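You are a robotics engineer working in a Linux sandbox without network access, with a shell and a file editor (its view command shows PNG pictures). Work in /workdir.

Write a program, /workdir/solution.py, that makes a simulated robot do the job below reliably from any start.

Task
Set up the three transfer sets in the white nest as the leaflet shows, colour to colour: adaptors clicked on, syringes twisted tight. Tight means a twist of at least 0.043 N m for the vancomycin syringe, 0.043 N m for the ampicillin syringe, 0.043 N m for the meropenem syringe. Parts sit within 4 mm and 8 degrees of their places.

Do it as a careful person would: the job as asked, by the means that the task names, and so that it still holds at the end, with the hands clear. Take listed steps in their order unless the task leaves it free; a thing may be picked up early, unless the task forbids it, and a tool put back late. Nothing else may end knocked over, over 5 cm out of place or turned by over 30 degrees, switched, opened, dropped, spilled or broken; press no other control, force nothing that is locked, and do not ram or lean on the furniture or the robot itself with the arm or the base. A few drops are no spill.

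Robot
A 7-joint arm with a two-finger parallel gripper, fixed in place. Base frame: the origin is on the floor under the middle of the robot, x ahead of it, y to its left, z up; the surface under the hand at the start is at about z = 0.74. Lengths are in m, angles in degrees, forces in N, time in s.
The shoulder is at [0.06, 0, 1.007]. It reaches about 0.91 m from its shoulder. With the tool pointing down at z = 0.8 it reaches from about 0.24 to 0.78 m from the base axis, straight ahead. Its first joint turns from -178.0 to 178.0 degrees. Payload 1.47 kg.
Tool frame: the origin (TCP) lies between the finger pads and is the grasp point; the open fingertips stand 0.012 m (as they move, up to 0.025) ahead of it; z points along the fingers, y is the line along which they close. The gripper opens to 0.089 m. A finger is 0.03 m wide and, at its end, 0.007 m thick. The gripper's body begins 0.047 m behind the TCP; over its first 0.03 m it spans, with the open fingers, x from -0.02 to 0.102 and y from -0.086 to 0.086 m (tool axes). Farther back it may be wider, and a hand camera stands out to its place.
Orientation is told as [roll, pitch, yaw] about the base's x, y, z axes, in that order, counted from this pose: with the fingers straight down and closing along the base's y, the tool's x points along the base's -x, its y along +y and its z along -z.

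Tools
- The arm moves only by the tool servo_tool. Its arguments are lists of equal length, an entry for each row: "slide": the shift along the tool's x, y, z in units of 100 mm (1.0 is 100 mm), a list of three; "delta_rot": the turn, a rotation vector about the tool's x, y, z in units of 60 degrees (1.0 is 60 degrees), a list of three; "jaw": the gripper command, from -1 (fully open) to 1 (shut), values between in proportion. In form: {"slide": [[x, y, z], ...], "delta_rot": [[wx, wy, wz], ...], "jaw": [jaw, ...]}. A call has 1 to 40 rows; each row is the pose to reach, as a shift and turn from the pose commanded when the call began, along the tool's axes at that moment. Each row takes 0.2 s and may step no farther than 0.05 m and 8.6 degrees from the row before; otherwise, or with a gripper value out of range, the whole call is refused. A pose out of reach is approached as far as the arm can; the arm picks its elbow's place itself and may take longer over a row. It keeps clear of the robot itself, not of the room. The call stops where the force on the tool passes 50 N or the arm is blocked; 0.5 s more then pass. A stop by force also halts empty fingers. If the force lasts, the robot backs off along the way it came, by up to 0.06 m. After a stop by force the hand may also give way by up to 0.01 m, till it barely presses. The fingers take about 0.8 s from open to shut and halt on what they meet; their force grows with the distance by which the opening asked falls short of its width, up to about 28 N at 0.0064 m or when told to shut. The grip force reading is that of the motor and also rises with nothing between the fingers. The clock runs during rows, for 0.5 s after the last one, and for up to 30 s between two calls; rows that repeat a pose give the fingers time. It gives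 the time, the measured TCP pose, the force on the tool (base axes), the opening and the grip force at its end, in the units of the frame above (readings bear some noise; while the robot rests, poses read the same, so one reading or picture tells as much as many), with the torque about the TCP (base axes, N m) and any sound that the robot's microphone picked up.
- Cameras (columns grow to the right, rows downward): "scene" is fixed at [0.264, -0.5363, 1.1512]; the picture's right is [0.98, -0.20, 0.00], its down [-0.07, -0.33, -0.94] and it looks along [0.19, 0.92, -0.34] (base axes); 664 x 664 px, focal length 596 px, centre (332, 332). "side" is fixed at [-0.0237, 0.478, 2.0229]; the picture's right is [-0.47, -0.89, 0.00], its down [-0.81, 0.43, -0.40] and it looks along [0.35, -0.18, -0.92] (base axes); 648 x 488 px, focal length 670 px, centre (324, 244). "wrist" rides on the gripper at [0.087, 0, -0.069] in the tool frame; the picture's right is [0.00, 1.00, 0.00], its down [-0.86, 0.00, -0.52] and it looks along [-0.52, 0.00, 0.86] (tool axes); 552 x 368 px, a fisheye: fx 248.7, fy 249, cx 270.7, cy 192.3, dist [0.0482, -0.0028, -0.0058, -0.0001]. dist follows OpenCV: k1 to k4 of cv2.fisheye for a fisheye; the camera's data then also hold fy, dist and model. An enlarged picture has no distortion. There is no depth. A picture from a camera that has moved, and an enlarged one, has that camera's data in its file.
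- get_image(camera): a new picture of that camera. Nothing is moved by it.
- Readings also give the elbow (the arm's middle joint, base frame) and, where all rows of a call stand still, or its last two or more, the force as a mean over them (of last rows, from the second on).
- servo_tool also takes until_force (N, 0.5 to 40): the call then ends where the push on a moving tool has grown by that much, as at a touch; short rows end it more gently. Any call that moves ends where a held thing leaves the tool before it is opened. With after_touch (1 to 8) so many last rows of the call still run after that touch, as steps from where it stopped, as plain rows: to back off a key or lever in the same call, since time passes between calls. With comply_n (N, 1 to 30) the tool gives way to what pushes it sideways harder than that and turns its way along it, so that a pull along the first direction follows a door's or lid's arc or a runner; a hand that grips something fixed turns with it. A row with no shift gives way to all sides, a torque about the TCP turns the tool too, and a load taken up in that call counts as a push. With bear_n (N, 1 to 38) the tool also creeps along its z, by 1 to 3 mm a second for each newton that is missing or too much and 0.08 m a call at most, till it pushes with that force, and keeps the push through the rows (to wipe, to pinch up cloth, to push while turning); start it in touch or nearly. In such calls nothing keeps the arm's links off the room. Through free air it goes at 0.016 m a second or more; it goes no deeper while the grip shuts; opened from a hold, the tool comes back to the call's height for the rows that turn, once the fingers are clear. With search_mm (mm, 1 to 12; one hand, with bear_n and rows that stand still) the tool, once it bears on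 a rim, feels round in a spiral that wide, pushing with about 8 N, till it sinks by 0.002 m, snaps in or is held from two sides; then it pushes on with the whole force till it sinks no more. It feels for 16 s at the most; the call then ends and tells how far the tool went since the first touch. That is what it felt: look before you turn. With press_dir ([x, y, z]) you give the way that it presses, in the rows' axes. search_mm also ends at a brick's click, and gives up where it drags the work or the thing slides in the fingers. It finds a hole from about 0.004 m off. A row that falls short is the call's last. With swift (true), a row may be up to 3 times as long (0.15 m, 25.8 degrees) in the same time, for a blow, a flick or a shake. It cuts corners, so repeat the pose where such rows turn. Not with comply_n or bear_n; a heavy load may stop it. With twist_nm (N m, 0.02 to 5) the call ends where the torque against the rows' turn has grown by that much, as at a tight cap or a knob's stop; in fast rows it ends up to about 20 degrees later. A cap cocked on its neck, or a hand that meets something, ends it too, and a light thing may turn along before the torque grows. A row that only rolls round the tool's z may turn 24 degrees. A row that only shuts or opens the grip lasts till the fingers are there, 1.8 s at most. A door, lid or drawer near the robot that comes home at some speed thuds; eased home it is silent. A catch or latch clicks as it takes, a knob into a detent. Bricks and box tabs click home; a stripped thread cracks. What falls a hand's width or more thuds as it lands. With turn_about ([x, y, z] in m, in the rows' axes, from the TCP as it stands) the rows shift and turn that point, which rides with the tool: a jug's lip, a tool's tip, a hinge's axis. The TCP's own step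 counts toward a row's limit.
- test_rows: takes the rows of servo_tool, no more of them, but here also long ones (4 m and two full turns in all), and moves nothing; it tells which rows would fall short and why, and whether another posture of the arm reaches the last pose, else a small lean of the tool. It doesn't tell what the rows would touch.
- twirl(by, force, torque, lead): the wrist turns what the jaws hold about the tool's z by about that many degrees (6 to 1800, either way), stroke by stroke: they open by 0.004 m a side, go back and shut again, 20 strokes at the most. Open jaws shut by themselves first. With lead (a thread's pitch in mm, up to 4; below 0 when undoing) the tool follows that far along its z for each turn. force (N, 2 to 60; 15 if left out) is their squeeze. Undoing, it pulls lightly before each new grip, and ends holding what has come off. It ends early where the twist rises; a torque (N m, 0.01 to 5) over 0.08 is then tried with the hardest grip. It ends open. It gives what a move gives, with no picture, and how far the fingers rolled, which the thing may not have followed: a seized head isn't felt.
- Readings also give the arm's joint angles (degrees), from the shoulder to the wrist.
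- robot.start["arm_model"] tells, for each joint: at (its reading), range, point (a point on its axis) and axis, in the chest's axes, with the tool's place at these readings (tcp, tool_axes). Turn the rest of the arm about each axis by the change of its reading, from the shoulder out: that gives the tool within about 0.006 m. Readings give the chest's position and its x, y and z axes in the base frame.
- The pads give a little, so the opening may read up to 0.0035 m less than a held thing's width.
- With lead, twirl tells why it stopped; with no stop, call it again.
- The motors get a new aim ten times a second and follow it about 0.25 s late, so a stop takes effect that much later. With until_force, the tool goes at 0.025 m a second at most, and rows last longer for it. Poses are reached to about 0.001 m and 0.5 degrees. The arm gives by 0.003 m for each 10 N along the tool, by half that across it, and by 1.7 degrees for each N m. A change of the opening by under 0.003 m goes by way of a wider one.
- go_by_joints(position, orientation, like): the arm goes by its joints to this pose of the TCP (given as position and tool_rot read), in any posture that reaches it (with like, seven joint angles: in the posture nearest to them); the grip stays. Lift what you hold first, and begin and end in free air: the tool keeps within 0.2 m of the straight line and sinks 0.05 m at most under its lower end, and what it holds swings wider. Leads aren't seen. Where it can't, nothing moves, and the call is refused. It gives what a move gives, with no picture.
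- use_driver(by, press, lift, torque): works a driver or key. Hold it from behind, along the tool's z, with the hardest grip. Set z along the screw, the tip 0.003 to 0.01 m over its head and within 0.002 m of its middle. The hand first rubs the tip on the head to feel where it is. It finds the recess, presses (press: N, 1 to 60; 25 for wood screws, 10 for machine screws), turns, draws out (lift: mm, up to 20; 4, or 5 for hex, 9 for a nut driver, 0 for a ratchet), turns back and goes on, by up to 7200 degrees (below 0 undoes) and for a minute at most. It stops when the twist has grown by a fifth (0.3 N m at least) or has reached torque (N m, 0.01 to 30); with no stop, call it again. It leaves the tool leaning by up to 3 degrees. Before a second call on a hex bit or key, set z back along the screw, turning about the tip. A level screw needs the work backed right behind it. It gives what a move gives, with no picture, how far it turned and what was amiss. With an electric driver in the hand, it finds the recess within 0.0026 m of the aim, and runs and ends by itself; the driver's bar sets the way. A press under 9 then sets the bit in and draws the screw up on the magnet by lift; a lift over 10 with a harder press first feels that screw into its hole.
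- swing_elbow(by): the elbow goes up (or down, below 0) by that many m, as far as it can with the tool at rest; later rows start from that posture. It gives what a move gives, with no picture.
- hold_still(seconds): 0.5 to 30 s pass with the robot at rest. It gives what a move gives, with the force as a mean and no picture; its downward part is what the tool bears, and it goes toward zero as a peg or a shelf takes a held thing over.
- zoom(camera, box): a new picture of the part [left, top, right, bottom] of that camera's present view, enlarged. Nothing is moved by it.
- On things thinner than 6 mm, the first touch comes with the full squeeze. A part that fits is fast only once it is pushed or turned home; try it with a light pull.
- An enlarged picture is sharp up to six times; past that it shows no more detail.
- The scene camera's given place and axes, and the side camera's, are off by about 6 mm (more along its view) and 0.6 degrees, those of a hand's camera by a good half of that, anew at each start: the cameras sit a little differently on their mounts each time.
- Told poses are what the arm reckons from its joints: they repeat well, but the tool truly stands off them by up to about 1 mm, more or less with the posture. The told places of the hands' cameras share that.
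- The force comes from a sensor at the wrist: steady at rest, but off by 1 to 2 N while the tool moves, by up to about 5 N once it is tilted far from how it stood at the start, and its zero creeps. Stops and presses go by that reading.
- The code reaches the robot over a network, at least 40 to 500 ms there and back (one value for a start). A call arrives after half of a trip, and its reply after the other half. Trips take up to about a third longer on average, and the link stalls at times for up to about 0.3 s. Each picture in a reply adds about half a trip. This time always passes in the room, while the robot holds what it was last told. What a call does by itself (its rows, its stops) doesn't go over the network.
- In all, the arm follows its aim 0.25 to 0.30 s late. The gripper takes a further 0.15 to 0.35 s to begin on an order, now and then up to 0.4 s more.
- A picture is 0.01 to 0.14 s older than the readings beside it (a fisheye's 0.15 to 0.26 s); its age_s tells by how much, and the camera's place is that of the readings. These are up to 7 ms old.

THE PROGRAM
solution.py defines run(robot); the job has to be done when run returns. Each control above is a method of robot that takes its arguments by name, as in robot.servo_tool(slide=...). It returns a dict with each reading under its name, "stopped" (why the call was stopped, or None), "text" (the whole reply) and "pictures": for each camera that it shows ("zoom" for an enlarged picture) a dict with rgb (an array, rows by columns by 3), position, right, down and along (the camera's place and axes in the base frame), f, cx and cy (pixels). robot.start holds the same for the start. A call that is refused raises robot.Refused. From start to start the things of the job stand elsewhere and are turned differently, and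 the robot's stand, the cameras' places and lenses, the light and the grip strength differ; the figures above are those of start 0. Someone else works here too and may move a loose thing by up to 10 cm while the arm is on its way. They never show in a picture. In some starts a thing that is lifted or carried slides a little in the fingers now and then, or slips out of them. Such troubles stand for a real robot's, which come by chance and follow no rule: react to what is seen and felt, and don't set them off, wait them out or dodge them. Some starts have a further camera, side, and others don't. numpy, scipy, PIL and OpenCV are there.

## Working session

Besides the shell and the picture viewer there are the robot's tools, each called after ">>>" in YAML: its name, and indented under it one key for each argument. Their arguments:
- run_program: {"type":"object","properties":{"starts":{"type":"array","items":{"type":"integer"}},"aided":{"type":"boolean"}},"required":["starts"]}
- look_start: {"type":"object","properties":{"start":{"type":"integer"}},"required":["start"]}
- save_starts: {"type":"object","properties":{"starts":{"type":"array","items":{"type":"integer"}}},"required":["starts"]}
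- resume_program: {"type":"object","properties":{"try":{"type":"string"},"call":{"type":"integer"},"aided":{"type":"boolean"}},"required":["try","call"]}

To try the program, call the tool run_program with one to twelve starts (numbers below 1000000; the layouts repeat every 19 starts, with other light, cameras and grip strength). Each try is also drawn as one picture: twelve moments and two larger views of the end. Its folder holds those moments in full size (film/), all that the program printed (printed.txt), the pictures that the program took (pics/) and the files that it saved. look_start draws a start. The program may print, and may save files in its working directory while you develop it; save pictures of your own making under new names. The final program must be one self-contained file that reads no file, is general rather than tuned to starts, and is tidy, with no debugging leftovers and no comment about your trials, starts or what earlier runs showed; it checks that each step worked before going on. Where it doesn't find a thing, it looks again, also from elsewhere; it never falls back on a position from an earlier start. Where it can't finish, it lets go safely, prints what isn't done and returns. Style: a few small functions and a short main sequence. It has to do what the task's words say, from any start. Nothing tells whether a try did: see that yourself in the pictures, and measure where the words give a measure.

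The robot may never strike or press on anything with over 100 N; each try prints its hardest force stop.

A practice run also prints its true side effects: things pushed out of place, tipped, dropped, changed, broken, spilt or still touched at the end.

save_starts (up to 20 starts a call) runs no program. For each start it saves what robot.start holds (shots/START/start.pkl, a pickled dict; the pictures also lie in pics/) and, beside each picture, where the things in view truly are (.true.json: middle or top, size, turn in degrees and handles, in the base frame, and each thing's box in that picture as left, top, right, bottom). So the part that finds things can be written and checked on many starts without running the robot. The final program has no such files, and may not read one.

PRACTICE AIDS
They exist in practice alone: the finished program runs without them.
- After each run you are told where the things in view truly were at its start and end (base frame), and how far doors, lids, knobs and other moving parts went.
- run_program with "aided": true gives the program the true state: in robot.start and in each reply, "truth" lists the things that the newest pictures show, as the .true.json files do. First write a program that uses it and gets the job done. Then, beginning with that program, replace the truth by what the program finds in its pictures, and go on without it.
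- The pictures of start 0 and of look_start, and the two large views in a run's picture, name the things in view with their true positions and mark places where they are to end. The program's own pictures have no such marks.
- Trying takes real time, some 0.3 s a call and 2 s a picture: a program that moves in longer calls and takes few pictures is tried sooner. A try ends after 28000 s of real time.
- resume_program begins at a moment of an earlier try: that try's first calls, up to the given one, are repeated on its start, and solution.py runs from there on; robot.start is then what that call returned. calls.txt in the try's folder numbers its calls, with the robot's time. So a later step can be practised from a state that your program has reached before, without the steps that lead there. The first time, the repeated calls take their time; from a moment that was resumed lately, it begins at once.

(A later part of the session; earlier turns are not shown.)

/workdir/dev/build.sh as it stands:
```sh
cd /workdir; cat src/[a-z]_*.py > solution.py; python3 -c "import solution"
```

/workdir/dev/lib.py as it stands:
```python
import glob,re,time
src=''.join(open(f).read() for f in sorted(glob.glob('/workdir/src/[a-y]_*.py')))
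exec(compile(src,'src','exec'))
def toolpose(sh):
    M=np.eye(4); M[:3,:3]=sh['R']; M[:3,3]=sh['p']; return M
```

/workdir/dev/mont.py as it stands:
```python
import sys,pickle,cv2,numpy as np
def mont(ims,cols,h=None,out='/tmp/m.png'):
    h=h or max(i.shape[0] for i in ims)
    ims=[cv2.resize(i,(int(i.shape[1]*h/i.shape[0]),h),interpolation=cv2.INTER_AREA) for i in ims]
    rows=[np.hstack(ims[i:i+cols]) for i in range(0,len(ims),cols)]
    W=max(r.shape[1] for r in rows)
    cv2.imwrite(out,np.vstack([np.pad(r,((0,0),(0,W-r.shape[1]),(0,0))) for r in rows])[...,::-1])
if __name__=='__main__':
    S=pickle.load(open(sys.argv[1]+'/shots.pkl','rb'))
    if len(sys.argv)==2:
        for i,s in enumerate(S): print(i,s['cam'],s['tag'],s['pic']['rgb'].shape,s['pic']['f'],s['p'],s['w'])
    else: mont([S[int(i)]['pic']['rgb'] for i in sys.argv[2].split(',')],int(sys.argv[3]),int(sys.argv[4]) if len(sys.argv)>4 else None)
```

```bash
cd /workdir; cat src/e_plan* src/f_look*
```

```text
# ---------------------------------------------------------------- what stands where, and what the hand can reach

ROLLS = np.arange(0, 360, 15)
HOVER = pose((0, 0, -0.07))
SPARE = 0.014
DETOUR = 10
Grasp = collections.namedtuple("Grasp", "cost tool held width")

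# Ways to hold a part: (height of the held point, its depth beyond the TCP, width, slants of the hand, cost).
# A syringe held above FLANGE_ZONE has the pads along the sides of its flange.
GRIPS = {
    "vial": [(44, 12, 42, range(0, 106, 15), 0), (44, 18, 42, (45, 60, 120), 0.5)],
    "adaptor": [(25.5, 18.5, 15, [0], 0), (25, 21, 15, (10, 20, 30), 0.2), (9, 19, 29, [0], 0.4), (10, 20, 29, (10, 20), 0.4),
                (8, 17, 29, range(60, 121, 15), 0)],
    "syringe": [(87, 10, 21, (0, 10, 20, 30), 0), (55, 10, 21, (45, 60), 0.3), (64, 10, 21, [60], 0.3),
                (55, 17, 21, [90], 0.3), (55, 21, 21, (70, 110), 0.3), (28, 21, 21, (70, 90, 110), 0.5)],
}
FLANGE_ZONE = 70
BELOW = {"adaptor": "vial", "syringe": "adaptor"}

# Heights of a part's foot over the table (mm): on the rim of its seat, loosely in it, and home.
ON_RIM = {"vial": 31, "adaptor": 84, "syringe": 111}
LOOSE = {"vial": 11, "adaptor": 79.5, "syringe": 106}
SEATED = {"vial": 11, "adaptor": 74, "syringe": 103}


def hand_points(opening):
    boxes = hand_boxes(opening)
    return np.concatenate([box_points(*box, 10 if i < 4 else (17, 17, 8) if i < 9 else 17 if i < 13 else 35) for i, box in enumerate(boxes)])


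def part_points(kind):
    height, radius = np.array(PROFILE[kind]).T
    rings = [ring(np.interp(h, height, radius), h, range(0, 360, 45)) for h in np.linspace(0, height[-1], 11)]
    return np.concatenate(rings + [grid([-18, 18], [-10.5, 10.5], [FLANGE])] * (kind == "syringe")) * MM


def anchor(kind, where):
    return where[:3, 3] + ANCHOR[kind] * MM * where[:3, 2]


def hold(height, depth, slant):
    """The tool's pose in the frame of the part that it holds."""
    return pose(height * MM * UP, x=180, y=slant) @ pose(-depth * MM * UP)


def spun(where, angles):
    return np.array([where @ pose(z=angle) for angle in angles])


def centred(held):
    """A part's pose in the tool's frame once the closing fingers have centred and squared it."""
    square = pose(held[:3, 3] * [1, 0, 1], y=pitch(held))
    return square @ pose(z=bearing(square[:3, :3].T @ held[:3, 0]))


def levelled(where):
    """The same place of a round part, with its y level."""
    return pose(where[:3, 3], z=bearing(where[:3, 2]), y=lean(where))


def free_arc(costs, start):
    """How far the hand can turn on from one of a ring of poses, up to half a turn."""
    ahead = np.isfinite(np.roll(costs, -start))[:13]
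    return 15 * (np.cumprod(ahead).sum() - 1)


class Bench:
    """The known things on the table, and the choice of hand poses among them."""

    def __init__(self, arm):
        self.arm, self.fixtures, self.parts = arm, {}, {}
        self.ground = [arm.tool[:3, 3]]

    def hole(self, colour):
        return apply(self.fixtures["nest"], HOLES[[colour]] * MM * [1, 1, 0])[0]

    def home(self, key, heights=SEATED):
        """A part's pose in the finished set."""
        return pose(self.hole(key[1]) + heights[key[0]] * MM * UP, z=bearing(self.fixtures["nest"][:3, 0]))

    def seat(self, key):
        """A part's pose when it is set loosely into the hole, or on the part below it as that stands now."""
        where, below = self.home(key, LOOSE), (BELOW.get(key[0]), key[1])
        if below in self.parts:
            where[:2, 3] = (self.parts[below] @ pose(length(below[0]) * UP))[:2, 3]
        return where

    def in_nest(self, key):
        return np.linalg.norm(self.parts[key][:2, 3] - self.hole(key[1])[:2]) < 0.009 and lean(self.parts[key]) < 45

    def stack(self, colour):
        return [key for key in self.parts if key[1] == colour and self.in_nest(key)]

    def is_home(self, key):
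        above = (self.parts[key] - self.home(key))[2, 3]
        return self.in_nest(key) and -0.003 < above < (0.0055 if key[0] == "syringe" else 0.003) and lean(self.parts[key]) < 12

    def askew(self, key):
        """How far a part's middle is beside its place."""
        return np.linalg.norm((centre(key[0], self.parts[key]) - self.hole(key[1]))[:2])

    def move_nest(self, nest):
        """Note a new pose of the nest; the parts in it go along."""
        for key in [key for key in self.parts if self.in_nest(key)]:
            self.parts[key] = nest @ np.linalg.inv(self.fixtures["nest"]) @ self.parts[key]
        self.fixtures["nest"] = nest

    def clearance(self, points, ignore=()):
        """How far points are from the table, the robot's column and pole, and the known things."""
        gaps = [points[..., 2] - TABLE, np.maximum(np.linalg.norm(points[..., :2], axis=-1) - 0.14, points[..., 2] - 1.05),
                np.linalg.norm(points[..., :2] - POLE, axis=-1) - 0.045]
        gaps += [fixture_distance(kind, where, points) - (0.008 if kind == "leaflet" else 0)
                 for kind, where in self.fixtures.items()]
        gaps += [part_distance(key[0], where, points) - 0.003 for key, where in self.parts.items() if key not in ignore]
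        return np.minimum.reduce(gaps)

    def room(self, tools, joints, points, ignore=()):
        """For each tool pose, the least clearance of these hand points and of the forearm."""
        links = self.arm.forward(joints)[1]
        forearm = np.linspace(links[:, 3], links[:, 5], 5, axis=1)
        hand = [self.clearance(apply(tools[i:i + 100], points), ignore).min(1) for i in range(0, len(tools), 100)]
        return np.minimum(np.concatenate(hand), self.clearance(forearm, ignore).min(1) - 0.065)

    def cost(self, tools, opening, ignore=(), ways_in=()):
        """How awkward each tool pose is, coming through the poses in `ways_in`; infinite where it can't be done."""
        total = np.zeros(len(tools))
        for poses in [tools, *ways_in]:
            left = np.flatnonzero(np.isfinite(total))
            if not len(left):
                break
            joints, fine = self.arm.solve(poses[left])
            total[left[~fine]] = np.inf
            if fine.any():
                left, joints = left[fine], joints[fine]
                room = self.room(poses[left], joints, hand_points(opening), ignore)
                total[left] += np.where(room > 0.001, ramp(room, 0.012, 0) + 0.001 * np.abs(joints[:, 6])
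                                        + 0.3 * ramp(joints[:, 3], 45, 30) + 0.2 * ramp(joints[:, 5], 20, 5)
                                        + 0.3 * (1 + poses[left, 2, 2]), np.inf)
        return total

    def grasps(self, key, nudge=(0, 0)):
        """The ways to take a part, cheapest first, with the best roll of the hand for each grip."""
        kind, where, found = key[0], self.parts[key], []
        ignore = self.stack(key[1]) if self.in_nest(key) else [key]
        for height, depth, width, slants, extra in GRIPS[kind]:
            aligned = kind == "syringe" and height > FLANGE_ZONE
            places = spun(where, (0, 180)) if aligned else spun(levelled(where), ROLLS + nudge[0])
            slants = sorted({sign * slant + nudge[1] for slant in slants for sign in (1, -1)})
            tools = places @ np.array([hold(height, depth, slant) for slant in slants])[:, None]
            costs = np.full(tools.shape[:2], np.inf)
            down = tools[..., 2, 2] < -0.4
            costs[down] = self.cost(tools[down], width * MM + SPARE, ignore, [tools[down] @ HOVER])
            for row, options, slant in zip(costs, tools, slants):
                if np.isfinite(row.min()):
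                    tool = options[row.argmin()]
                    found.append(Grasp(row.min() + extra + abs(slant) / 50, tool, centred(np.linalg.inv(tool) @ where), width * MM))
        return sorted(found, key=lambda grasp: grasp.cost)

    def placing(self, key, held, width):
        """The cost and the best pose for seating a part that is held so, and how far it can be turned there."""
        places = spun(self.seat(key), -ROLLS)
        tools = shifted(places, (SEATED[key[0]] - LOOSE[key[0]]) * MM * UP) @ np.linalg.inv(held)
        costs = self.cost(tools, width + SPARE, [key, *self.stack(key[1])], [shifted(tools, 0.05 * UP), tools @ HOVER])
        arcs = np.array([free_arc(costs, i) for i in range(len(ROLLS))]) * (key[0] == "syringe" and lean(held) > 145)
        best = (costs - arcs / 180).argmin()
        return costs[best], places[best], arcs[best]

    def choose_grasp(self, key, nudges=1):
        """The best way to take a part and its cost, which is DETOUR higher if the part can't be seated so."""
        best = None, np.inf
        for nudge in [(0, 0), *RANDOM.uniform(-7, 7, (nudges - 1, 2))]:
            for grasp in self.grasps(key, nudge)[:8]:
                total = grasp.cost + min(self.placing(key, grasp.held, grasp.width)[0], DETOUR + 9 * ramp(lean(grasp.held), 120, 60))
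                best = min(best, (grasp, total), key=lambda pair: pair[1])
            if best[0] is not None:
                break
        return best

    def seat_blocked(self, key):
        """Whether a part can't be seated even if it is held in the best way."""
        height, depth, width = GRIPS[key[0]][0][:3]
        return all(self.placing(key, np.linalg.inv(hold(height, depth, slant)), width * MM)[0] == np.inf for slant in (0, 15, 30))

    def free_spots(self):
        """Points well apart on the known part of the table, the roomiest and handiest first."""
        hull = cv2.convexHull(np.array(self.ground, np.float32)[:, :2].copy())
        spots = np.array([p for p in table_points(0.015) if cv2.pointPolygonTest(hull, p[:2], True) > -0.01])
        gaps = np.minimum.reduce([fixture_distance(k, w, spots) for k, w in self.fixtures.items()]
                                 + [part_distance(k[0], w, spots + 0.02 * UP) for k, w in self.parts.items()])
        merit = 4 * np.minimum(gaps, 0.1) - np.abs(np.linalg.norm((spots - SHOULDER)[:, :2], axis=1) - 0.52)
        chosen = []
        for spot in spots[gaps > 0.025][np.argsort(-merit[gaps > 0.025])]:
            if all(np.linalg.norm(spot - other) > 0.04 for other in chosen):
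                chosen.append(spot)
        return chosen[:14]

    def parking(self, key, held, width, avoid):
        """A free pose for a held part, away from the points in `avoid`, from which it is easy to take again."""
        body, options = part_points(key[0]), []
        for slant in (180, 90):
            tilt = np.sign(pitch(held)) * slant - pitch(held)
            turned = np.array([pose(z=roll, x=180, y=tilt) @ held for roll in ROLLS])
            turned[:, :3, 3] -= apply(turned, np.array([length(key[0]) / 2 * UP]))[:, 0]
            turned[:, 2, 3] -= apply(turned[0], body)[:, 2].min()
            for spot in self.free_spots():
                places = shifted(turned, spot)
                tools = shifted(places, 0.003 * UP) @ np.linalg.inv(held)
                costs = self.cost(tools, width + SPARE, [key], [tools @ HOVER]) + (places[:, :2, 2] * unit(spot[:2])).sum(1)
                costs[self.clearance(apply(places, body) + 0.005 * UP, [key]).min(1) < 0.004] = np.inf
                costs += sum(5 * ramp(np.linalg.norm((spot - point)[:2]), 0.15, 0.05) for point in avoid)
                options += [(costs[i] + 3 * (slant == 90), places[i]) for i in np.argsort(costs)[:1 + 2 * (slant == 90)]]
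        best = np.inf, None
        for cost, where in sorted(options, key=lambda option: option[0])[:24]:
            if cost < best[0] and np.isfinite(cost):
                self.parts[key] = where
                best = min(best, (cost + min(self.choose_grasp(key)[1], 30), where), key=lambda pair: pair[0])
                del self.parts[key]
        return best[1]

    def vantages(self, point, count, distance, ignore=()):
        """Hand poses that see a point from directions as different as can be."""
        outward = bearing(point - SHOULDER)
        tools = np.array([pose(point, z=outward, y=-slant) @ pose(z=roll, x=180) @ pose(-distance * UP)
                          for slant in (0, 20, 40, 55) for roll in ROLLS[::2]])
        costs = self.cost(tools, 0.07, ways_in=[shifted(tools, rise * UP) for rise in (-0.01, 0.02)]) / 2
        costs += np.repeat([0, 0.1, 0.3, 0.5], len(ROLLS) // 2)
        rays = unit(apply(tools, self.arm.lens)[:, 0] - point)
        hidden = self.clearance(point + rays[:, None] * np.arange(0.03, 0.16, 0.01)[:, None], ignore).min(1)
        costs += 1.5 * ramp(hidden, 0.015, 0) + ramp(rays[:, 2], 0.87, 1)
        chosen = []
        while len(chosen) < count and np.isfinite(costs.min()):
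            chosen.append(tools[costs.argmin()])
            costs = costs + 2 * ramp(rays @ rays[costs.argmin()], 0.7, 1)
        if not chosen:
            raise Trouble("there is no place to look from")
        return chosen

    def risk(self, path, points, slack):
        """How closely a way through joint postures passes the known things; infinite if it touches them."""
        joints = np.concatenate([np.linspace(a, b, int(np.abs(b - a).max() / 4) + 12) for a, b in zip(path, path[1:])])
        tools = self.arm.forward(joints)[0]
        room = self.room(tools, joints, points)
        if room.min() < min(0.003, room[0], room[-1]) - slack:
            return np.inf
        steps = np.linalg.norm(np.diff(apply(tools, points[::40]), axis=0), axis=2).max(1)
        return ramp(room[1:], 0.03, 0) ** 2 @ steps + 0.006 * len(path)

    def travel(self, goal, load=None):
        """Swing to a hand pose by the clearest way, going by raised postures if need be."""
        arm = self.arm
        end = arm.solve(goal[None])[0][0]
        points = hand_points(arm.opening) if load is None else np.concatenate([hand_points(arm.opening), load])
        for slack in (0.001, 0.001, 0.0025, 0.004):
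            vias = []
            for tool, joints in ((arm.tool, arm.joints), (goal, end)):
                raised, fine = arm.solve(np.array([shifted(tool, 0.05 * UP), shifted(tool, 0.11 * UP), tool @ HOVER]))
                folded = np.array([joints[0], -11, 0, 112, 0, 79, joints[6]])
                vias.append([[]] + [[q] for q in raised[fine]] + [[folded]] + [[q, folded] for q in raised[fine][:1]])
            best = np.inf, None
            for stops in sorted((out + back[::-1] for out in vias[0] for back in vias[1]), key=len):
                if 0.006 * (len(stops) + 2) < best[0]:
                    best = min(best, (self.risk([arm.joints, *stops, end], points, slack), stops), key=lambda pair: pair[0])
            if np.isfinite(best[0]):
                for stop in best[1]:
                    arm.swing(arm.forward(stop[None])[0][0], stop)
                return arm.swing(goal, end)
            arm.move(shifted(arm.tool, 0.04 * UP))
        raise Trouble("there is no clear way for the arm")


# ---------------------------------------------------------------- looking

PARTS = list(itertools.product(KINDS, range(3)))
SURE = 0.45


def name(key):
    return f"{COLOURS[key[1]]} {key[0]}"


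class Eyes(Bench):
    """Keeps the picture of the bench up to date with the cameras."""

    def __init__(self, robot):
        super().__init__(Arm(robot))
        self.robot, self.white, self.wide, self.mount = robot, None, None, np.zeros(6)
        self.doubts, self.unsure = collections.defaultdict(list), []

    def view(self, picture, tool, opening):
        return View(picture | {"position": apply(tool, self.arm.lens)[0]}, self.white, self.mount, tool, opening)

    def close_up(self, points, margin=18):
        """An enlarged wrist view that takes in these points, and so many pixels round them."""
        arm, size = self.arm, self.wide.rgb.shape[1::-1]
        arm.rest()
        at = self.wide.project(apply(self.wide.tool @ np.linalg.inv(arm.tool), points))
        box = np.concatenate([np.clip(at.min(0) - margin, 0, np.subtract(size, 40)), np.clip(at.max(0) + margin, 40, size)])
        return self.view(self.robot.zoom(camera="wrist", box=box.astype(int).tolist())["pictures"]["zoom"], arm.tool, arm.opening)

    def view_of(self, key, where, margin=18):
        return self.close_up(apply(where, part_points(key[0])), margin)

    def view_of_nest(self, load=()):
        """A view of the nest, leaving out what the parts in it and the points of `load` hide."""
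        nest = self.fixtures["nest"]
        covers = [apply(where, part_points(key[0]) * [1.1, 1.1, 1]) for key, where in self.parts.items() if self.in_nest(key)]
        return self.close_up(apply(nest, grid([-112, 0, 112], [-39, 39], [31]) * MM), 10).without(covers + list(load))

    def look_round(self, point, count, distance, look, ignore=()):
        """What `look` gives from each of several sides of a point."""
        self.arm.grip(0.06)
        seen = []
        for tool in self.vantages(point, count, distance, ignore):
            self.travel(tool)
            seen.append(look())
        return seen

    def work_bearings(self, attempt):
        """Directions from the shoulder that span the work, as the fixed camera shows it; wider at later attempts."""
        picture = self.robot.get_image(camera="scene")["pictures"]["scene"]
        views = [View(picture, table_colour([picture]), np.zeros(6))]
        nest = self.fixtures["nest"] if "nest" in self.fixtures else find_fixture("nest", views)
        board = self.fixtures["board"] if "board" in self.fixtures else find_fixture("board", views, nest)
        if nest is None or board is None or attempt % 2 and len(self.fixtures) < 3:
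            ends = bearing(self.ground[0] - SHOULDER) + np.array([-80, 80])
        else:
            ends = bearing(np.array([nest, board])[:, :3, 3] - SHOULDER)
            ends += np.sign(ends[1] - ends[0]) * (np.array([-5, 25]) + np.array([-1, 1]) * (0, 7, 20, 35)[attempt % 4])
        ends = ends.clip(*JOINT_LIMITS[0] + [2, -2])
        return np.linspace(*ends, max(4, int(np.ptp(ends) / 24) + 1))

    def overview(self, bearings):
        """Wide wrist views from three arcs over the table."""
        arm, shots = self.arm, []
        if abs(bearings[-1] - arm.joints[0]) < abs(bearings[0] - arm.joints[0]):
            bearings = bearings[::-1]
        for radius, slant, angles in ((0.43, 50, bearings), (0.5, 20, bearings[::-1]), (0.36, 8, bearings)):
            for angle in angles:
                tool = pose(SHOULDER + radius * heading(angle) + 1.06 * UP, z=angle, x=180, y=slant)
                if not arm.solve(tool[None])[1][0]:
                    continue
                self.travel(tool)
                arm.grip(0)
                arm.rest()
                shots.append((self.robot.get_image(camera="wrist")["pictures"]["wrist"], arm.tool, arm.opening))
        if self.white is None:
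            self.white = table_colour([shot[0] for shot in shots])
        self.wide = self.view(*shots[0])
        return [self.view(*shot).without_cloths() for shot in shots]

    def measure_nest(self, hand):
        """Measure the nest from three sides; the first time, that also shows how the camera sits on the hand."""
        rough, first = self.fixtures["nest"], not self.mount.any()
        views = self.look_round(rough[:3, 3] + 0.031 * UP, 3, 0.16 if first else 0.24, self.view_of_nest)
        nest = fit("nest", rough, views, (8, 8, 0, 0, 0, 3), hand=hand) if first else seek_nest(rough, views, [8])
        print("   nest support", round(edge_support("nest", nest, views), 2))  # DEBUG
        if edge_support("nest", nest, views) < (0.7 if first else SURE):
            self.mount *= not first
            raise Trouble("the nest is not where it seemed to be")
        self.move_nest(nest)

    def track_nest(self, views):
        """Follow the nest if it has been nudged."""
        before = self.fixtures["nest"]
        nest = seek_nest(before, views, [5])
        votes, former = edge_votes("nest", nest, views), edge_votes("nest", before, views)
        print("   nest votes", round(votes.sum()), round(former.sum()), len(votes), ((nest - before)[:2, 3] / MM).round(1))  # DEBUG
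        if (0.5 - votes).sum() > 20:
            raise Trouble("the nest has moved")
        if (votes - 0.7).sum() > 20 and votes.mean() > former.mean() + 0.25:
            self.move_nest(nest)

    def find_loose(self, views):
        """Find the parts that are not known to be in the nest."""
        self.parts = {key: where for key, where in self.parts.items() if self.is_home(key)}

        def free(points):
            gaps = [fixture_distance(kind, self.fixtures[kind], points) for kind in ("nest", "leaflet")]
            return np.minimum.reduce(gaps + [part_distance(key[0], w, points) for key, w in self.parts.items()]) > 0.006

        self.parts |= find_parts([key for key in PARTS if key not in self.parts], views, free, self.fixtures["nest"], self.doubts)

    def review(self, key):
        """Find out, from the top down, how much of a set is in the nest up to this part."""
        keys = [(kind, key[1]) for kind in KINDS[:KINDS.index(key[0]) + 1]]
        self.parts |= {key: self.home(key) for key in keys}
        points = np.concatenate([apply(self.parts[key], part_points(key[0])) for key in keys])
        views = self.look_round(anchor(key[0], self.parts[key]), 2, 0.11, lambda: self.close_up(points), self.stack(key[1]))
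        for key in keys[::-1]:
            self.parts[key], backing = measure_part(key, self.home(key), views, 3)
            print("   review", key, round(backing, 2))  # DEBUG
            if backing > SURE and self.in_nest(key):
                return {key: self.parts[key]}
            del self.parts[key]
        return {}

    def survey(self, attempt, troubled):
        """Find the fixtures and the parts; `troubled` is the part that was being worked on, if any."""
        views = self.overview(self.work_bearings(attempt))
        found = {kind: find_fixture(kind, views) for kind in ("board", "leaflet", "nest")}
        if "nest" in self.fixtures and found["nest"] is not None:
            self.move_nest(found["nest"])
        self.fixtures |= {kind: where for kind, where in found.items() if where is not None}
        if len(self.fixtures) < 3:
            raise Trouble("the nest, the board or the leaflet was not found")
        self.find_loose(views)
        self.measure_nest(views[::2])
        topmost = self.review(troubled) if troubled else {}
        self.find_loose(views)
        self.parts |= topmost
        self.unsure = [key for key, where in self.parts.items() if lean(where) > 20 and not self.in_nest(key)]
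        if len(self.ground) == 1:
            self.ground += [where[:3, 3] for where in self.parts.values()]
            self.ground += [p for where in self.fixtures.values() for p in apply(where, grid([-0.1, 0.1], [-0.04, 0.04], [0]))]

    def inspect(self, key):
        """Look at a part from two sides and measure it, and the nest too if the part is in there."""
        rough, nested = self.parts[key], self.in_nest(key)
        for margin in (18, 70):
            views, nest_views = zip(*self.look_round(
                anchor(key[0], rough), 2, 0.11, lambda: (self.view_of(key, rough, margin), nested and self.view_of_nest()),
                self.stack(key[1]) if nested else [key]))
            if nested:
                self.track_nest(nest_views)
            where, backing = measure_part(key, rough, views)
            print("   backing", key, round(backing, 2))  # DEBUG
            if backing > SURE:
                self.parts[key] = where
                return list(views)
        self.doubts[key].append(anchor(key[0], self.parts.pop(key)))
        raise Trouble(f"the {name(key)} is not where it was thought to be")
```

```bash
cd /workdir; cat src/g_job* src/z_debug*; cat dev/lg.sh dev/ev.sh dev/t3.py dev/sv.py
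```

```text
# ---------------------------------------------------------------- the job

THREAD = 450  # how far a syringe turns from the start of its thread until it is home
TIGHT = 0.08  # N m, well over the twist that is asked for
ATTEMPTS = 12


class Job(Eyes):
    """Taking and fitting."""

    def __init__(self, robot):
        super().__init__(robot)
        self.key = self.held = self.width = self.origin = self.current = None
        self.done, self.moved_aside, self.steps = set(), set(), 0
        self.turned, self.tightened = collections.Counter(), collections.Counter()

    def in_hand(self):
        return self.arm.tool @ self.held

    def holding(self):
        self.arm.rest()
        if self.arm.opening < 0.003:
            self.key = None
        return self.key is not None

    def take(self, key, grasp, views):
        """Take a part and lift it, after a last look from just above; tells whether it was still there."""
        arm, where = self.arm, self.parts[key]
        arm.grip(grasp.width + SPARE)
        self.travel(grasp.tool @ HOVER)
        last = self.view_of(key, where)
        now = refit(key, [where], views + [last], (2, 2, 2, 4, 4, 4 * (key[0] == "syringe")))[0]
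        print("   hover", round(support(key, now, [last]), 2))  # DEBUG
        if support(key, now, [last]) < SURE:
            self.inspect(key)
            now = where
            if apart(key[0], self.parts[key], where) > 0.0025:
                return False
            arm.grip(grasp.width + SPARE)
            self.travel(grasp.tool @ HOVER)
        self.parts[key] = self.origin = now
        self.close_on(key, now @ np.linalg.inv(where) @ grasp.tool, grasp.width)
        arm.move(shifted(arm.tool, 0.05 * UP))
        return True

    def close_on(self, key, tool, width):
        arm = self.arm
        arm.move(tool @ pose(-0.035 * UP))
        arm.move(tool, 0.005, until_force=5)
        if np.linalg.norm(arm.tool[:3, 3] - tool[:3, 3]) < 0.003:
            arm.free_force = arm.force
            arm.grip(0)
            if abs(arm.opening - width) < 0.004:
                self.key, self.width, self.held = key, width, centred(np.linalg.inv(arm.tool) @ self.parts.pop(key))
                return
            arm.grip(width + SPARE)
        print("   no hold", (arm.tool - tool)[:3, 3] / MM, arm.opening)  # DEBUG
        arm.move(arm.tool @ HOVER)
        raise Trouble(f"the fingers did not get hold of the {name(key)}")

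    def let_go(self):
        """Open the fingers and draw the hand back along them."""
        arm = self.arm
        self.parts[self.key], self.key = self.in_hand(), None
        arm.grip(self.width + SPARE)
        clear = arm.tool @ HOVER
        arm.move(clear)
        if np.linalg.norm((arm.tool - clear)[:3, 3]) > 0.02:
            raise Trouble("the hand could not draw back")

    def check_hold(self):
        """See that the part is still in the fingers and how it sits there; tells whether it has swung."""
        arm, key, before = self.arm, self.key, self.held
        if not self.holding():
            raise Trouble(f"the {name(key)} slipped out")
        self.held = measure_held(key, arm.tool, before, [self.view_of(key, self.in_hand(), 24)])
        return before[:3, 2] @ self.held[:3, 2] < np.cos(np.radians(4))

    def carry(self, plan, height):
        """Bring the held part to this height over the pose that `plan` gives, and plan anew if it swings."""
        for _ in range(3):
            where, *more = plan()
            self.travel(shifted(where, height * UP) @ np.linalg.inv(self.held), apply(self.held, part_points(self.key[0])))
            if not self.check_hold():
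                break
        return where, *more

    def lower(self, where, free_height):
        """Bring the held part down toward a pose until it touches."""
        arm = self.arm
        arm.settle(shifted(where, free_height * UP) @ np.linalg.inv(self.held))
        arm.free_force = arm.force
        arm.move(shifted(arm.tool, -(free_height + 0.013) * UP), 0.003, until_force=3)

    def above(self, where):
        return (self.in_hand() - where)[2, 3]

    def park(self, avoid=()):
        """Put the held part down at a free place, or else back where it was."""
        def plan():
            where = self.parking(self.key, self.held, self.width, avoid)
            return [self.origin if where is None else where]

        self.lower(*self.carry(plan, 0.06), 0.015)
        self.let_go()

    def insert(self):
        """Set the held part loosely into its seat; tells how far the hand can turn from there."""
        arm, key, kind = self.arm, self.key, self.key[0]
        rim, play = (ON_RIM[kind] - LOOSE[kind]) * MM, 0.01 if kind == "vial" else 0.0018

        def plan():
            cost, where, arc = self.placing(key, self.held, self.width)
            if not np.isfinite(cost) or abs(arm.opening - self.width) > 0.003:
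                raise Trouble(f"the {name(key)} can't be seated as it is held")
            return where, arc

        for _ in range(2):
            where, arc = self.carry(plan, rim + 0.03)
            views = [self.view_of_nest([apply(self.in_hand(), part_points(kind) * [1.1, 1.1, 1])])]
            nests = [self.fixtures["nest"], fit("nest", self.fixtures["nest"], views, (1, 1, 0, 0, 0, 0.5))]
            if min((0.35 - edge_votes("nest", nest, views)).sum() for nest in nests) > 20:
                raise Trouble("the nest has moved")
            self.lower(where, rim + 0.008)
            if abs(self.above(where)) > 0.0018 and self.check_hold():
                arm.move(shifted(arm.tool, 0.03 * UP))
                continue
            print("   touch gap", self.above(where))  # DEBUG
            if self.above(where) > play:
                arm.press([arm.tool] * 3, 8, sink=0.05, search_mm=4)
                arm.unload()
                print("   search gap", self.above(where), (self.in_hand() - where)[:2, 3])  # DEBUG
            if -0.004 - play < self.above(where) < play + 0.0007 or kind == "syringe" and self.caught():
                return arc
            arm.move(shifted(arm.tool, 0.03 * UP))
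        raise Trouble(f"the {name(key)} did not go into its place")

    def caught(self):
        """Whether the held syringe's thread has caught: a short lift then takes the set along."""
        arm, down = self.arm, self.arm.tool
        points = np.concatenate([apply(self.parts[kind, self.key[1]], np.concatenate(circles(PROFILE[kind]))[:, :3] * MM)
                                 for kind in KINDS[:2]])
        before = self.close_up(points)
        arm.move(shifted(down, 0.008 * UP), 0.004)
        after = self.close_up(points)
        points = points[before.maps[before.pixels(points) + (SEEN,)] > 0]
        stays, follows = (np.abs(before.rgb[before.pixels(points)] - after.rgb[after.pixels(points + rise)]).mean()
                          for rise in (0, (arm.tool - down)[:3, 3]))
        print("   caught", stays, follows)  # DEBUG
        if follows < 0.8 * stays:
            arm.move(down, 0.002, until_force=3)
        return follows < 0.8 * stays

    def click(self):
        """Press the held adaptor onto its vial."""
        arm, key = self.arm, self.key
        heard = arm.press([arm.tool] * 12, 22, sink=0.006).get("heard")
        print("   click", heard, self.above(self.home(key)), arm.force - arm.free_force)  # DEBUG
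        arm.unload()
        print("   unloaded", self.above(self.home(key)), arm.force - arm.free_force)  # DEBUG
        if not heard and self.above(self.home(key)) > 0.007:
            arm.move(shifted(arm.tool, 0.03 * UP))
            raise Trouble(f"the {name(key)} did not click")

    def flange_turn(self, where):
        """How far a syringe has to turn clockwise for its flange to lie along the nest, as in the leaflet."""
        return (bearing(where[:3, 0]) - bearing(self.fixtures["nest"][:3, 0]) + 4) % 180 - 4

    def stroke(self, arc, force):
        """Set the held syringe straight, turn it clockwise while pressing it down, and let go; tells the last twist."""
        arm, key, start = self.arm, self.key, self.in_hand()
        left = self.flange_turn(start)
        angle = max(min(arc + 4, left + 180 * (left < 4), 166 - arm.joints[6]), 0) * (arc > 0)
        straight = pose(self.hole(key[1]) + (start[2, 3] - TABLE) * UP, z=bearing(start[:3, 0]))
        turning = spun(straight, -np.linspace(0, angle, int(angle / 8) + 2)) @ np.linalg.inv(self.held)
        arm.press(between(arm.tool, turning[0], 5) + list(turning), force)
        self.turned[key] += (bearing(start[:3, 0]) - bearing(self.in_hand()[:3, 0]) + 90) % 360 - 90
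        moment, push, lever = arm.moment, arm.force, (self.in_hand() - arm.tool)[:3, 3]
        info = arm.reply["stopped"], (self.in_hand() - straight)[:3, 3] / MM  # DEBUG
        arm.unload()
        self.let_go()
        print("   stroke", round(angle), force, "twist", round((moment - arm.moment - np.cross(lever, push - arm.force))[2], 3), round(self.turned[key]), push - arm.force, *info)  # DEBUG
        return (moment - arm.moment - np.cross(lever, push - arm.force))[2]

    def twist_grasp(self, key):
        """The hold on a seated syringe that gives the longest stroke: (tool pose, width, angle)."""
        places = spun(pose(self.home(key)[:3, 3], z=bearing(self.parts[key][:3, 0])), -ROLLS)
        best = -np.inf, None
        for slant in (0, 10, 20, 30):
            tools = places @ hold(87, 10, slant)
            costs = self.cost(tools, 0.05, self.stack(key[1]), [tools @ HOVER])
            for i in range(0, len(ROLLS), 6):
                arc, tool = free_arc(costs, i), self.parts[key] @ pose(z=-ROLLS[i]) @ hold(87, 10, slant)
                value = min(arc, 90) + arc / 8 - slant - 10 * (i % 12 > 0) if arc > 0 else -np.inf
                best = max(best, (value, (tool, 0.036 if i % 12 else 0.021, arc)), key=lambda pair: pair[0])
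        return best[1]

    def tighten(self, key):
        """Twist a seated syringe, stroke by stroke, until it is tight and its flange lies along the nest."""
        felt = 0
        for _ in range(20):
            grasp = self.twist_grasp(key)
            if grasp is None:
                return self.make_room(key, self.hole(key[1]))
            tool, width, arc = grasp
            self.arm.grip(width + SPARE)
            self.travel(tool @ HOVER)
            self.close_on(key, tool, width)
            twist = self.stroke(arc, 16)
            felt += twist * (twist > 0.05 and self.turned[key] > THREAD - 15)
            if felt > TIGHT and self.turned[key] > THREAD + 30 and self.flange_turn(self.parts[key]) < 4:
                self.tightened[key] += 1
                return
        raise Trouble(f"the {name(key)} does not get tight")

    def make_room(self, key, point):
        """Move the loose part nearest to a point that the hand can't get at."""
        gaps = {other: np.linalg.norm(where[:2, 3] - point[:2]) for other, where in self.parts.items()
                if other != key and (other, key) not in self.moved_aside and not self.is_home(other)}
        for other in sorted(gaps, key=gaps.get):
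            if gaps[other] < 0.2 and self.grasps(other):
                views = self.inspect(other)
                grasp = self.choose_grasp(other, 12)[0]
                if grasp and self.take(other, grasp, views):
                    self.park([point])
                    self.moved_aside.add((other, key))
                return
        raise Trouble(f"the {name(key)} can't be reached")

    def bring(self, key, views):
        """Take a part and seat it, or prepare the way for that."""
        grasp, cost = self.choose_grasp(key, 12)
        print("   grasp", key, round(cost, 2), grasp and (round(180 - lean(grasp.held)), grasp.width))  # DEBUG
        if grasp is None:
            return self.make_room(key, centre(key[0], self.parts[key]))
        if cost > DETOUR and self.seat_blocked(key):
            return self.make_room(key, self.hole(key[1]))
        if not self.take(key, grasp, views):
            return
        if cost > DETOUR:
            return self.park()
        arc = self.insert()
        if key[0] == "adaptor":
            self.click()
        if key[0] == "syringe":
            return self.stroke(arc, 6)
        self.let_go()

    def advance(self, key):
        """Look at a part and do the next thing that it needs."""
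        views = self.inspect(key)
        if not self.is_home(key):
            self.turned[key] = self.tightened[key] = 0
            self.bring(key, views)
        elif key[0] == "syringe" and self.tightened[key] < (3 if self.askew(key) > 0.0027 else 1):
            self.done -= {("syringe", colour) for colour in range(3)}
            self.tighten(key)
        else:
            self.done.add(key)

    def next_part(self):
        """The next part of the leaflet's present step: the one begun, else one for a far hole, else the easiest."""
        def rank(key):
            if self.is_home(key):
                return 2 if self.tightened[key] else 0, 0
            far = np.linalg.norm((self.hole(key[1]) - SHOULDER)[:2]) - 0.67
            cost = self.choose_grasp(key)[1]
            return 1, min(cost, 5) - 200 * max(far, 0) + 99 * np.isinf(cost)

        self.done = {key for key in self.done if key in self.parts and self.is_home(key)}
        self.done |= {(BELOW[kind], colour) for kind, colour in self.parts if kind in BELOW and self.is_home((kind, colour))}
        left = [key for key in PARTS if key not in self.done]
        seen = [key for key in left if key[0] == left[0][0] and key in self.parts]
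        if not seen:
            self.current = left[0]
            raise Trouble(f"the {name(left[0])} was not found")
        return self.current if self.current in seen and self.in_nest(self.current) else min(seen, key=rank)

    def work(self):
        while self.unsure:
            self.inspect(self.unsure.pop())
        while len(self.done) < len(PARTS) and self.steps < 80:
            self.current, self.steps = self.next_part(), self.steps + 1
            self.advance(self.current)

    def withdraw(self):
        """Put down whatever is still held, and take the hand away from the work."""
        arm = self.arm
        try:
            if self.holding():
                self.park()
            self.travel(pose(SHOULDER + 0.42 * heading(arm.joints[0]) + 1.07 * UP, z=arm.joints[0], x=180))
        except (Trouble, self.robot.Refused):
            if self.holding():
                arm.move(shifted(arm.tool, (TABLE - arm.tool[2, 3]) * UP), 0.01, until_force=3)
                self.let_go()


def run(robot):
    job = Job(robot)
    job.arm.move(shifted(job.arm.tool, max(1.07 - job.arm.tool[2, 3], 0) * UP))
    for attempt in range(ATTEMPTS):
        try:
            if job.holding():
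                job.park()
            job.survey(attempt, job.current)
            job.work()
            break
        except (Trouble, robot.Refused) as trouble:
            print(f"Looking again: {trouble}.")
    job.withdraw()
    left = [name(key) for key in PARTS if key not in job.done]
    print("Not done: " + ", ".join(left) if left else "All three sets are fitted and tight.")

# ---- development wrapper (not part of the final program)
import builtins, pickle, time, traceback
_log = open('log.txt', 'w', buffering=1)
_state = {'truth': {}, 'n': 0, 'clock': 0, 'job': None, 'pics': 0}
np.set_printoptions(precision=4, suppress=True, linewidth=200)
def print(*a):
    builtins.print(f"[{_state['n']} {_state['clock']}s p{_state['pics']}]", *a, file=_log)
    if str(a[0]).startswith(('All', 'Not', 'real')): builtins.print(_state['n'], *a)
class _Proxy:
    def __init__(s, r): s._r = r; s.start = r.start; s.Refused = r.Refused
    def __getattr__(s, n):
        def call(**k):
            try: rep = getattr(s._r, n)(**k)
            except s.Refused as e:
                print('     REFUSED', n, e, {a: np.round(b, 3) for a, b in k.items() if a in ('position', 'orientation', 'like')}, 'from', _state['job'].arm.joints, _state['job'].arm.tool[:3, 3]); raise
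            if 'out of reach' in rep['text'] or 'search_mm' in k: print('     TEXT', ' | '.join(l for l in rep['text'].split('\n') if not l.startswith(('clock', 'position', 'tool_rot', 'force', 'mom', 'gr', 'elbow', 'chest', 'joints allow')))[:500])
            _state['n'] += 1; _state['clock'] = rep.get('clock', _state['clock'])
            for t in rep.get('truth') or []: _state['truth'][t['name']] = dict(t, n=_state['n'])
            if (rep.get('stopped') and not (k.get('until_force') == 3 and 'as much as' in rep['stopped'])) or rep.get('heard') or 'out of reach' in rep['text']: print('     *', n, str(rep.get('stopped'))[:110], rep.get('heard'), rep.get('force'), 'REACH' * ('out of reach' in rep['text']))
            if n in ('get_image', 'zoom'):
                pic = dict(list(rep['pictures'].values())[0]); pic['rgb'] = cv2.imencode('.png', pic['rgb'])[1]; j = _state['job']
                stack = [f.name for f in traceback.extract_stack()]
                with open('shots.pk', 'ab') as f: pickle.dump(dict(pic=pic, tool=j.arm.tool, w=j.arm.opening, truth=rep.get('truth'), n=_state['n'], stack=stack[-6:-1], white=j.white, mount=j.mount.copy(), parts=dict(j.parts), fixtures=dict(j.fixtures), key=j.key, held=j.held, cur=_state.get('cur')), f)
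                _state['pics'] += 1
            return rep
        return call
def _true(key):
    n = {'vial': 'open %s vial', 'syringe': '%s syringe'}.get(key[0]); n = n % ('vancomycin', 'ampicillin', 'meropenem')[key[1]] if n else COLOURS[key[1]] + ' vial adaptor'
    return _state['truth'].get(n)
def _err(key, W):
    t = _true(key)
    if t is None or W is None: return ''
    d = (W[:3, 3] + W[:3, 2] * PROFILE[key[0]][-1][0] / 2000 - t['centre']) * 1000
    return f"{key[0][0]}{key[1]} err {d.round(1)} lean {lean(W):.1f}/{t['tilt']}" + (f" yaw {(bearing(W[:3, 0]) - t['yaw'] + 90) % 180 - 90:.0f}" if key[0] == 'syringe' else '') + (f" (old {t['n']})" if t['n'] < _state['n'] - 25 else '')
def _nest(s):
    t = _state['truth'].get('vial nest'); w = s.fixtures['nest']
    return '' if t is None else f"nest err {((w[:2, 3] - t['centre'][:2]) * 1000).round(1)} yaw {(bearing(w[:3, 0]) - t['yaw'] + 90) % 180 - 90:.1f} at {np.round(t['centre'][:2], 4)}"
def _wrap(name, after):
    f = getattr(Job, name)
    def g(self, *a, **k):
        if name == 'view_of': _state['cur'] = a
        r = f(self, *a, **k); after(self, *a); return r
    setattr(Job, name, g)
_wrap('view_of', lambda s, *a: None)
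_wrap('survey', lambda s, *a: print('  SURVEY mount', s.mount, 'nest', s.fixtures['nest'][:2, 3], round(bearing(s.fixtures['nest'][:3, 0]), 2), _state['truth'].get('vial nest', {}).get('centre'), _state['truth'].get('vial nest', {}).get('yaw'), '\n   ' + '\n   '.join(_err(k, w) for k, w in s.parts.items())))
_wrap('inspect', lambda s, k: print('  INSPECT', _err(k, s.parts[k])))
_wrap('take', lambda s, k, *a: print('  TAKEN', _err(k, s.arm.tool @ s.held), 'w', s.arm.opening, 'held', s.held[:3, 3], round(lean(s.held), 1)) if s.key else print('  NOT TAKEN', k))
_wrap('park', lambda s, *a: print('  PARKED'))
_wrap('measure_nest', lambda s, *a: print('  NEST', _nest(s)))
_wrap('move_nest', lambda s, *a: print('   moved', _nest(s)))
_wrap('check_hold', lambda s: print('  HOLD', _err(s.key, s.arm.tool @ s.held), 'q', s.arm.joints))
_init = Job.__init__
def _i(self, r): _state['job'] = self; _init(self, r)
Job.__init__ = _i
_run = run
def run(robot):
    t0 = time.time()
    try: _run(_Proxy(robot))
    finally: print(f'real {time.time() - t0:.0f} cpu {time.process_time():.0f}')
# usage: lg.sh run [from] [to]
awk -v a=${2:-0} -v b=${3:-99999} '{ if (substr($1,1,1)=="[") n=substr($1,2)+0; if (n>=a && n<=b) print }' /workdir/runs/$1/log.txt | grep -vE '\] (nest|board|leaflet|vial|adaptor|syringe) [0-9-]|^   [vas][0-2] err|^ *$' | sed -E 's/ [0-9.]+s p([0-9]+)\] +/ p\1 /; s/np.float64//g; s/([0-9]\.[0-9]{4})[0-9]+/\1/g; s/\.([0-9]{2})[0-9]{2}\b( |$)/.\1&/;  s/ +/ /g; s/\[ /[/g; s/ \]/]/g' | sed -E 's/\.[0-9]{2}(\.[0-9]{4})/\1/' | cut -c2-190
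# notable events of runs
for r in "$@"; do echo == $r; sh /workdir/dev/lg.sh $r | grep -E 'Looking|REFUSED|TEXT|thud|crash|search gap|caught|no hold|NOT TAKEN|PARKED|moved nest|left the|backing .* 0\.[0-5]|hover 0\.[0-4]|hover -|in hand 0\.[0-3]|touch gap (-0.00[2-9]|-0.0[1-9]|0.00[2-9]|0.0[1-9])|grasp .* (inf|[1-9][0-9]\.)|click None|stopped in' | awk '!(/moved nest/ && $1<60)' | cut -c1-${W:-150}; done
import sys; sys.path.insert(0,'/workdir/dev')
from sv import *
import lib
scores={}
def pr(*a):
    if len(a)==4: scores[a[0],a[1]]=a[2]
lib.print=pr
def test(run,k=0):
    V,T,ref,_=survey(run,k); V=[v.without_cloths() for v in V]; F=ref['fixtures']; scores.clear(); fitted={}
    for q in PARTS:
        if q in T and T[q]['tilt']<9 and np.linalg.norm(apply(F['nest'],HOLES[[q[1]]]*MM)[0,:2]-T[q]['centre'][:2])<0.01: fitted[q]=pose(np.array(T[q]['centre'])-PROFILE[q[0]][-1][0]/2000*UP)
    free=lambda p: np.minimum.reduce([fixture_distance(k,F[k],p) for k in ('nest','leaflet')]+[part_distance(q[0],w,p) for q,w in fitted.items()])>0.006
    t0=time.time(); P=find_parts([q for q in PARTS if q not in fitted],V,free,F['nest'],collections.defaultdict(list)); out=[]
    for key_ in PARTS:
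        if key_ in fitted: continue
        if key_ not in P: out.append(f'{key_[0][0]}{key_[1]} MISS {scores.get(key_)}'); continue
        if key_ not in T: out.append(f'{key_[0][0]}{key_[1]} ? {scores.get(key_)}'); continue
        W=P[key_]; e=np.linalg.norm(W[:3,3]+W[:3,2]*PROFILE[key_[0]][-1][0]/2000-T[key_]['centre'])*1000
        out.append(f"{key_[0][0]}{key_[1]} {scores[key_]:.2f} {e:.0f}"+(f"/{lean(W):.0f}:{T[key_]['tilt']}" if abs(lean(W)-T[key_]['tilt'])>12 or T[key_]['tilt']>25 else '')+(f"! {T[key_]['centre']}" if e>8 else ''))
    print(run[4:],k,'|'.join(out),flush=True)
if __name__=='__main__':
    for r in sys.argv[2:]:
        for k in range(int(sys.argv[1]),5):
            try: test(r,k)
            except IndexError: break
import sys; sys.path.insert(0,'/workdir/dev')
from pk import *
from lib import *
from mont import mont
def key(n):
    c=0 if 'vanco' in n or 'blue' in n else 1 if 'ampi' in n or 'green' in n else 2 if 'mero' in n or 'red' in n else None
    if c is None: return None
    return ('adaptor' if 'adaptor' in n else 'syringe' if 'syringe' in n else 'vial',c)
def survey(run,k=0):
    S=shots(run); idx=[i for i,s in enumerate(S) if 'overview' in s['stack']]
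    groups=[]
    for i in idx:
        if groups and groups[-1][-1]==i-1: groups[-1].append(i)
        else: groups.append([i])
    g=groups[k]; nxt=[s for s in S[g[-1]+1:] if 'measure_nest' not in s['stack']]
    ref=nxt[0] if nxt else S[-1]
    T={}
    for s in S[g[0]-1:g[-1]+1]:
        for t in s['truth'] or []: T[key(t['name']) or t['name']]=t
    views=[View(S[i]['pic'],ref['white'],ref['mount'],S[i]['tool'],S[i]['w']) for i in g]
    return views,T,ref,[S[i] for i in g]
def crops(views,p,half=0.06,size=130):
    out=[];m=[]
    for v in views:
        c=v.project(np.array([p],float))[0]; r=half*v.camera['f']/np.linalg.norm(v.eye-p)
        M=np.array([[2*r/size,0,c[0]-r],[0,2*r/size,c[1]-r]])
        f=lambda im:cv2.warpAffine(im,M,(size,size),flags=cv2.INTER_LINEAR|cv2.WARP_INVERSE_MAP)
        out.append(f(np.clip(v.rgb*150,0,255).astype(np.uint8))); m.append(f(np.ascontiguousarray(v.maps[...,[2,1,0]])))
    return out,m
def view(s): return View(s['pic'],s['white'],s['mount'],s['tool'],s['w'])
def draw(v,kind,W,flange=False,col=(255,255,0),im=None):
    im=np.clip(v.rgb*150,0,255).astype(np.uint8) if im is None else im
    local,_=outline(kind,apply(np.linalg.inv(W),v.eye[None])[0],flange)
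    for p in v.project(apply(W,local)): cv2.circle(im,tuple(int(round(x)) for x in p),1,col,-1)
    return im
```

```bash
cd /workdir/dev; export OMP_NUM_THREADS=1 OPENBLAS_NUM_THREADS=1; cp -r ../src src_v6; ls ../runs | tail -30; (timeout 550 python3 t3.py 0 032_start42 032_start38 032_start39 032_start41 032_start43 032_start44 > /tmp/a.txt 2>&1 &  timeout 550 python3 t3.py 0 032_start45 032_start46 032_start48 032_start50 032_start51 032_start53 > /tmp/b.txt 2>&1; wait); cat /tmp/a.txt /tmp/b.txt
```

```text
024_start30
025_start37
026_start37
027_start20
027_start21
027_start27
027_start28
027_start30
027_start31
027_start32
027_start33
027_start34
027_start35
027_start36
027_start37
028_start31
030_start31
031_start20
032_start38
032_start39
032_start41
032_start42
032_start43
032_start44
032_start45
032_start46
032_start48
032_start50
032_start51
032_start53
start42 0 v0 0.53 3|v1 0.48 1|v2 0.54 3|a0 0.77 1|a1 0.82 2|a2 0.81 4|s0 0.64 2|s1 0.75 1|s2 0.72 1
start42 1 v0 0.50 3|v1 0.50 2|a0 0.73 2|a1 0.83 2|a2 0.81 3|s0 0.58 2|s1 0.76 3|s2 0.73 1
start42 2 v0 0.44 9/15:0! [0.214, 0.27, 0.776]|a0 0.73 1|a1 0.80 3|a2 0.76 3|s0 0.68 2|s1 0.72 3|s2 0.73 1
start38 0 v0 0.59 2|v1 0.64 4|v2 0.66 1|a0 0.78 4|a1 0.66 4|a2 0.75 3|s0 0.82 3|s1 0.79 4|s2 0.79 5
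start38 1 a0 0.73 2|a1 0.66 2|a2 0.74 4|s0 0.81 4|s1 0.78 4|s2 0.81 4
start38 2 a0 0.63 26/32:116! [0.425, 0.097, 0.751]|a1 0.68 2|a2 0.71 4|s0 0.76 4|s1 0.71 4|s2 0.79 5
start38 3 a0 0.70 20/75:116! [0.425, 0.097, 0.751]|s0 0.81 4|s1 0.78 4|s2 0.79 4
start38 4 a0 0.70 18/77:116! [0.425, 0.097, 0.751]|s0 0.81 3|s1 0.79 4|s2 0.80 4
start39 0 v0 0.53 5|v1 0.72 5|v2 0.62 5|a0 0.84 4|a1 0.84 5|a2 0.75 6|s0 0.76 6|s1 0.83 3|s2 0.77 5
start39 1 v0 0.57 5|v1 0.73 5|v2 0.57 5|a0 0.79 3|a1 0.82 5|a2 0.68 5|s0 0.78 4|s1 0.81 4|s2 0.75 4
start39 2 v0 0.61 4|v1 0.66 4|v2 0.55 4|a0 0.76 4|a1 0.83 5|a2 0.64 5|s0 0.77 2|s1 0.81 4|s2 0.77 4
start39 3 v0 0.55 4|v1 0.65 5|v2 0.51 4|a0 0.74 3|a1 0.81 4|a2 0.66 5|s0 0.77 3|s1 0.79 3|s2 0.75 4
start39 4 v0 0.56 4|v1 0.75 5|v2 0.62 6|a0 0.83 4|a1 0.85 4|a2 0.75 6|s0 0.78 5|s1 0.84 4|s2 0.78 6
start41 0 v0 0.42 3|v1 0.62 4|v2 0.59 6|a0 0.76 5|a1 0.73 4|a2 0.78 4|s0 0.77 5|s1 0.68 4|s2 0.73 4
start41 1 v0 0.46 9! [0.312, 0.794, 0.776]|a0 0.67 4|a1 0.77 4|a2 0.77 5|s0 0.79 5|s1 0.73 4|s2 0.76 5
start41 2 v0 0.54 5|a0 0.58 5|a1 0.70 4|a2 0.77 5|s0 0.77 4|s1 0.68 5|s2 0.78 5
start43 0 v0 0.50 7|v1 0.61 6|v2 0.52 4|a0 0.74 6|a1 0.73 5|a2 0.67 7|s0 0.70 8! [0.646, 0.245, 0.797]|s1 0.68 6|s2 0.78 4
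start43 1 v0 0.39 6|v1 0.58 5|v2 0.49 5|a0 0.68 6/16:0|a1 0.70 5|a2 0.62 7|s0 0.69 7|s1 0.65 6|s2 0.70 5
start43 2 v0 0.45 9/24:0! [0.391, 0.144, 0.776]|v1 0.51 6|v2 0.43 5|a0 0.63 4|a1 0.63 5|a2 0.59 4|s0 0.63 6|s1 0.66 4|s2 0.67 3
start43 3 v0 0.35 4|v1 0.48 5|v2 0.38 5|a0 0.58 5|a1 0.56 4|a2 0.55 6|s0 0.64 6|s1 0.60 4|s2 0.62 4
start43 4 v0 0.47 7|v1 0.60 6|v2 0.49 5|a0 0.75 6|a1 0.75 5|a2 0.66 7|s0 0.69 10! [0.646, 0.245, 0.797]|s1 0.67 5|s2 0.76 6
start44 0 v0 0.76 2|v1 0.75 1|v2 0.63 2|a0 0.87 2|a1 0.69 3|a2 0.86 4|s0 0.83 2|s1 0.79 2|s2 0.72 2
start45 0 v0 0.61 2|v1 0.68 1|v2 0.69 2|a0 0.87 3|a1 0.80 2|a2 0.76 2|s0 0.79 2|s1 0.76 3|s2 0.76 3
start46 0 v0 0.49 3/94:90|v1 0.64 2|v2 0.62 2|a0 0.88 3|a1 0.87 2|a2 0.85 1|s0 0.75 3|s1 0.78 2|s2 0.65 2
start46 1 v0 0.52 2/90:90|v1 0.65 2|v2 0.64 3|a0 0.88 3|a1 0.87 1|a2 0.83 1|s0 0.70 1|s1 0.78 4|s2 0.69 1
start48 0 v0 0.72 3|v1 0.50 4|v2 0.56 5|a0 0.85 4|a1 0.81 3|a2 0.78 2|s0 0.69 3|s1 0.65 3|s2 0.80 4
start50 0 v0 0.63 2|v1 0.69 1|v2 0.57 0|a0 0.81 4|a1 0.79 3|a2 0.83 2|s0 0.81 2|s1 0.78 2|s2 0.73 2
start50 1 a0 0.82 3|a1 0.78 1|a2 0.82 3|s0 0.84 1|s1 0.80 2|s2 0.76 2
start51 0 v0 0.70 2|v1 0.73 2|v2 0.73 2|a0 0.77 3|a1 0.81 3|a2 0.86 2|s0 0.83 2|s1 0.83 3|s2 0.65 26/50:54! [0.616, 0.327, 0.779]
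start53 0 v0 0.72 4|v1 0.63 4|v2 0.64 3|a0 0.87 4|a1 0.81 4|a2 0.82 4|s0 0.77 5|s1 0.67 49/84:85! [0.623, 0.047, 0.754]|s2 0.76 2
```

```bash
cd /workdir; sh dev/build.sh; wc -l solution.py
```

```text
1619 solution.py
```

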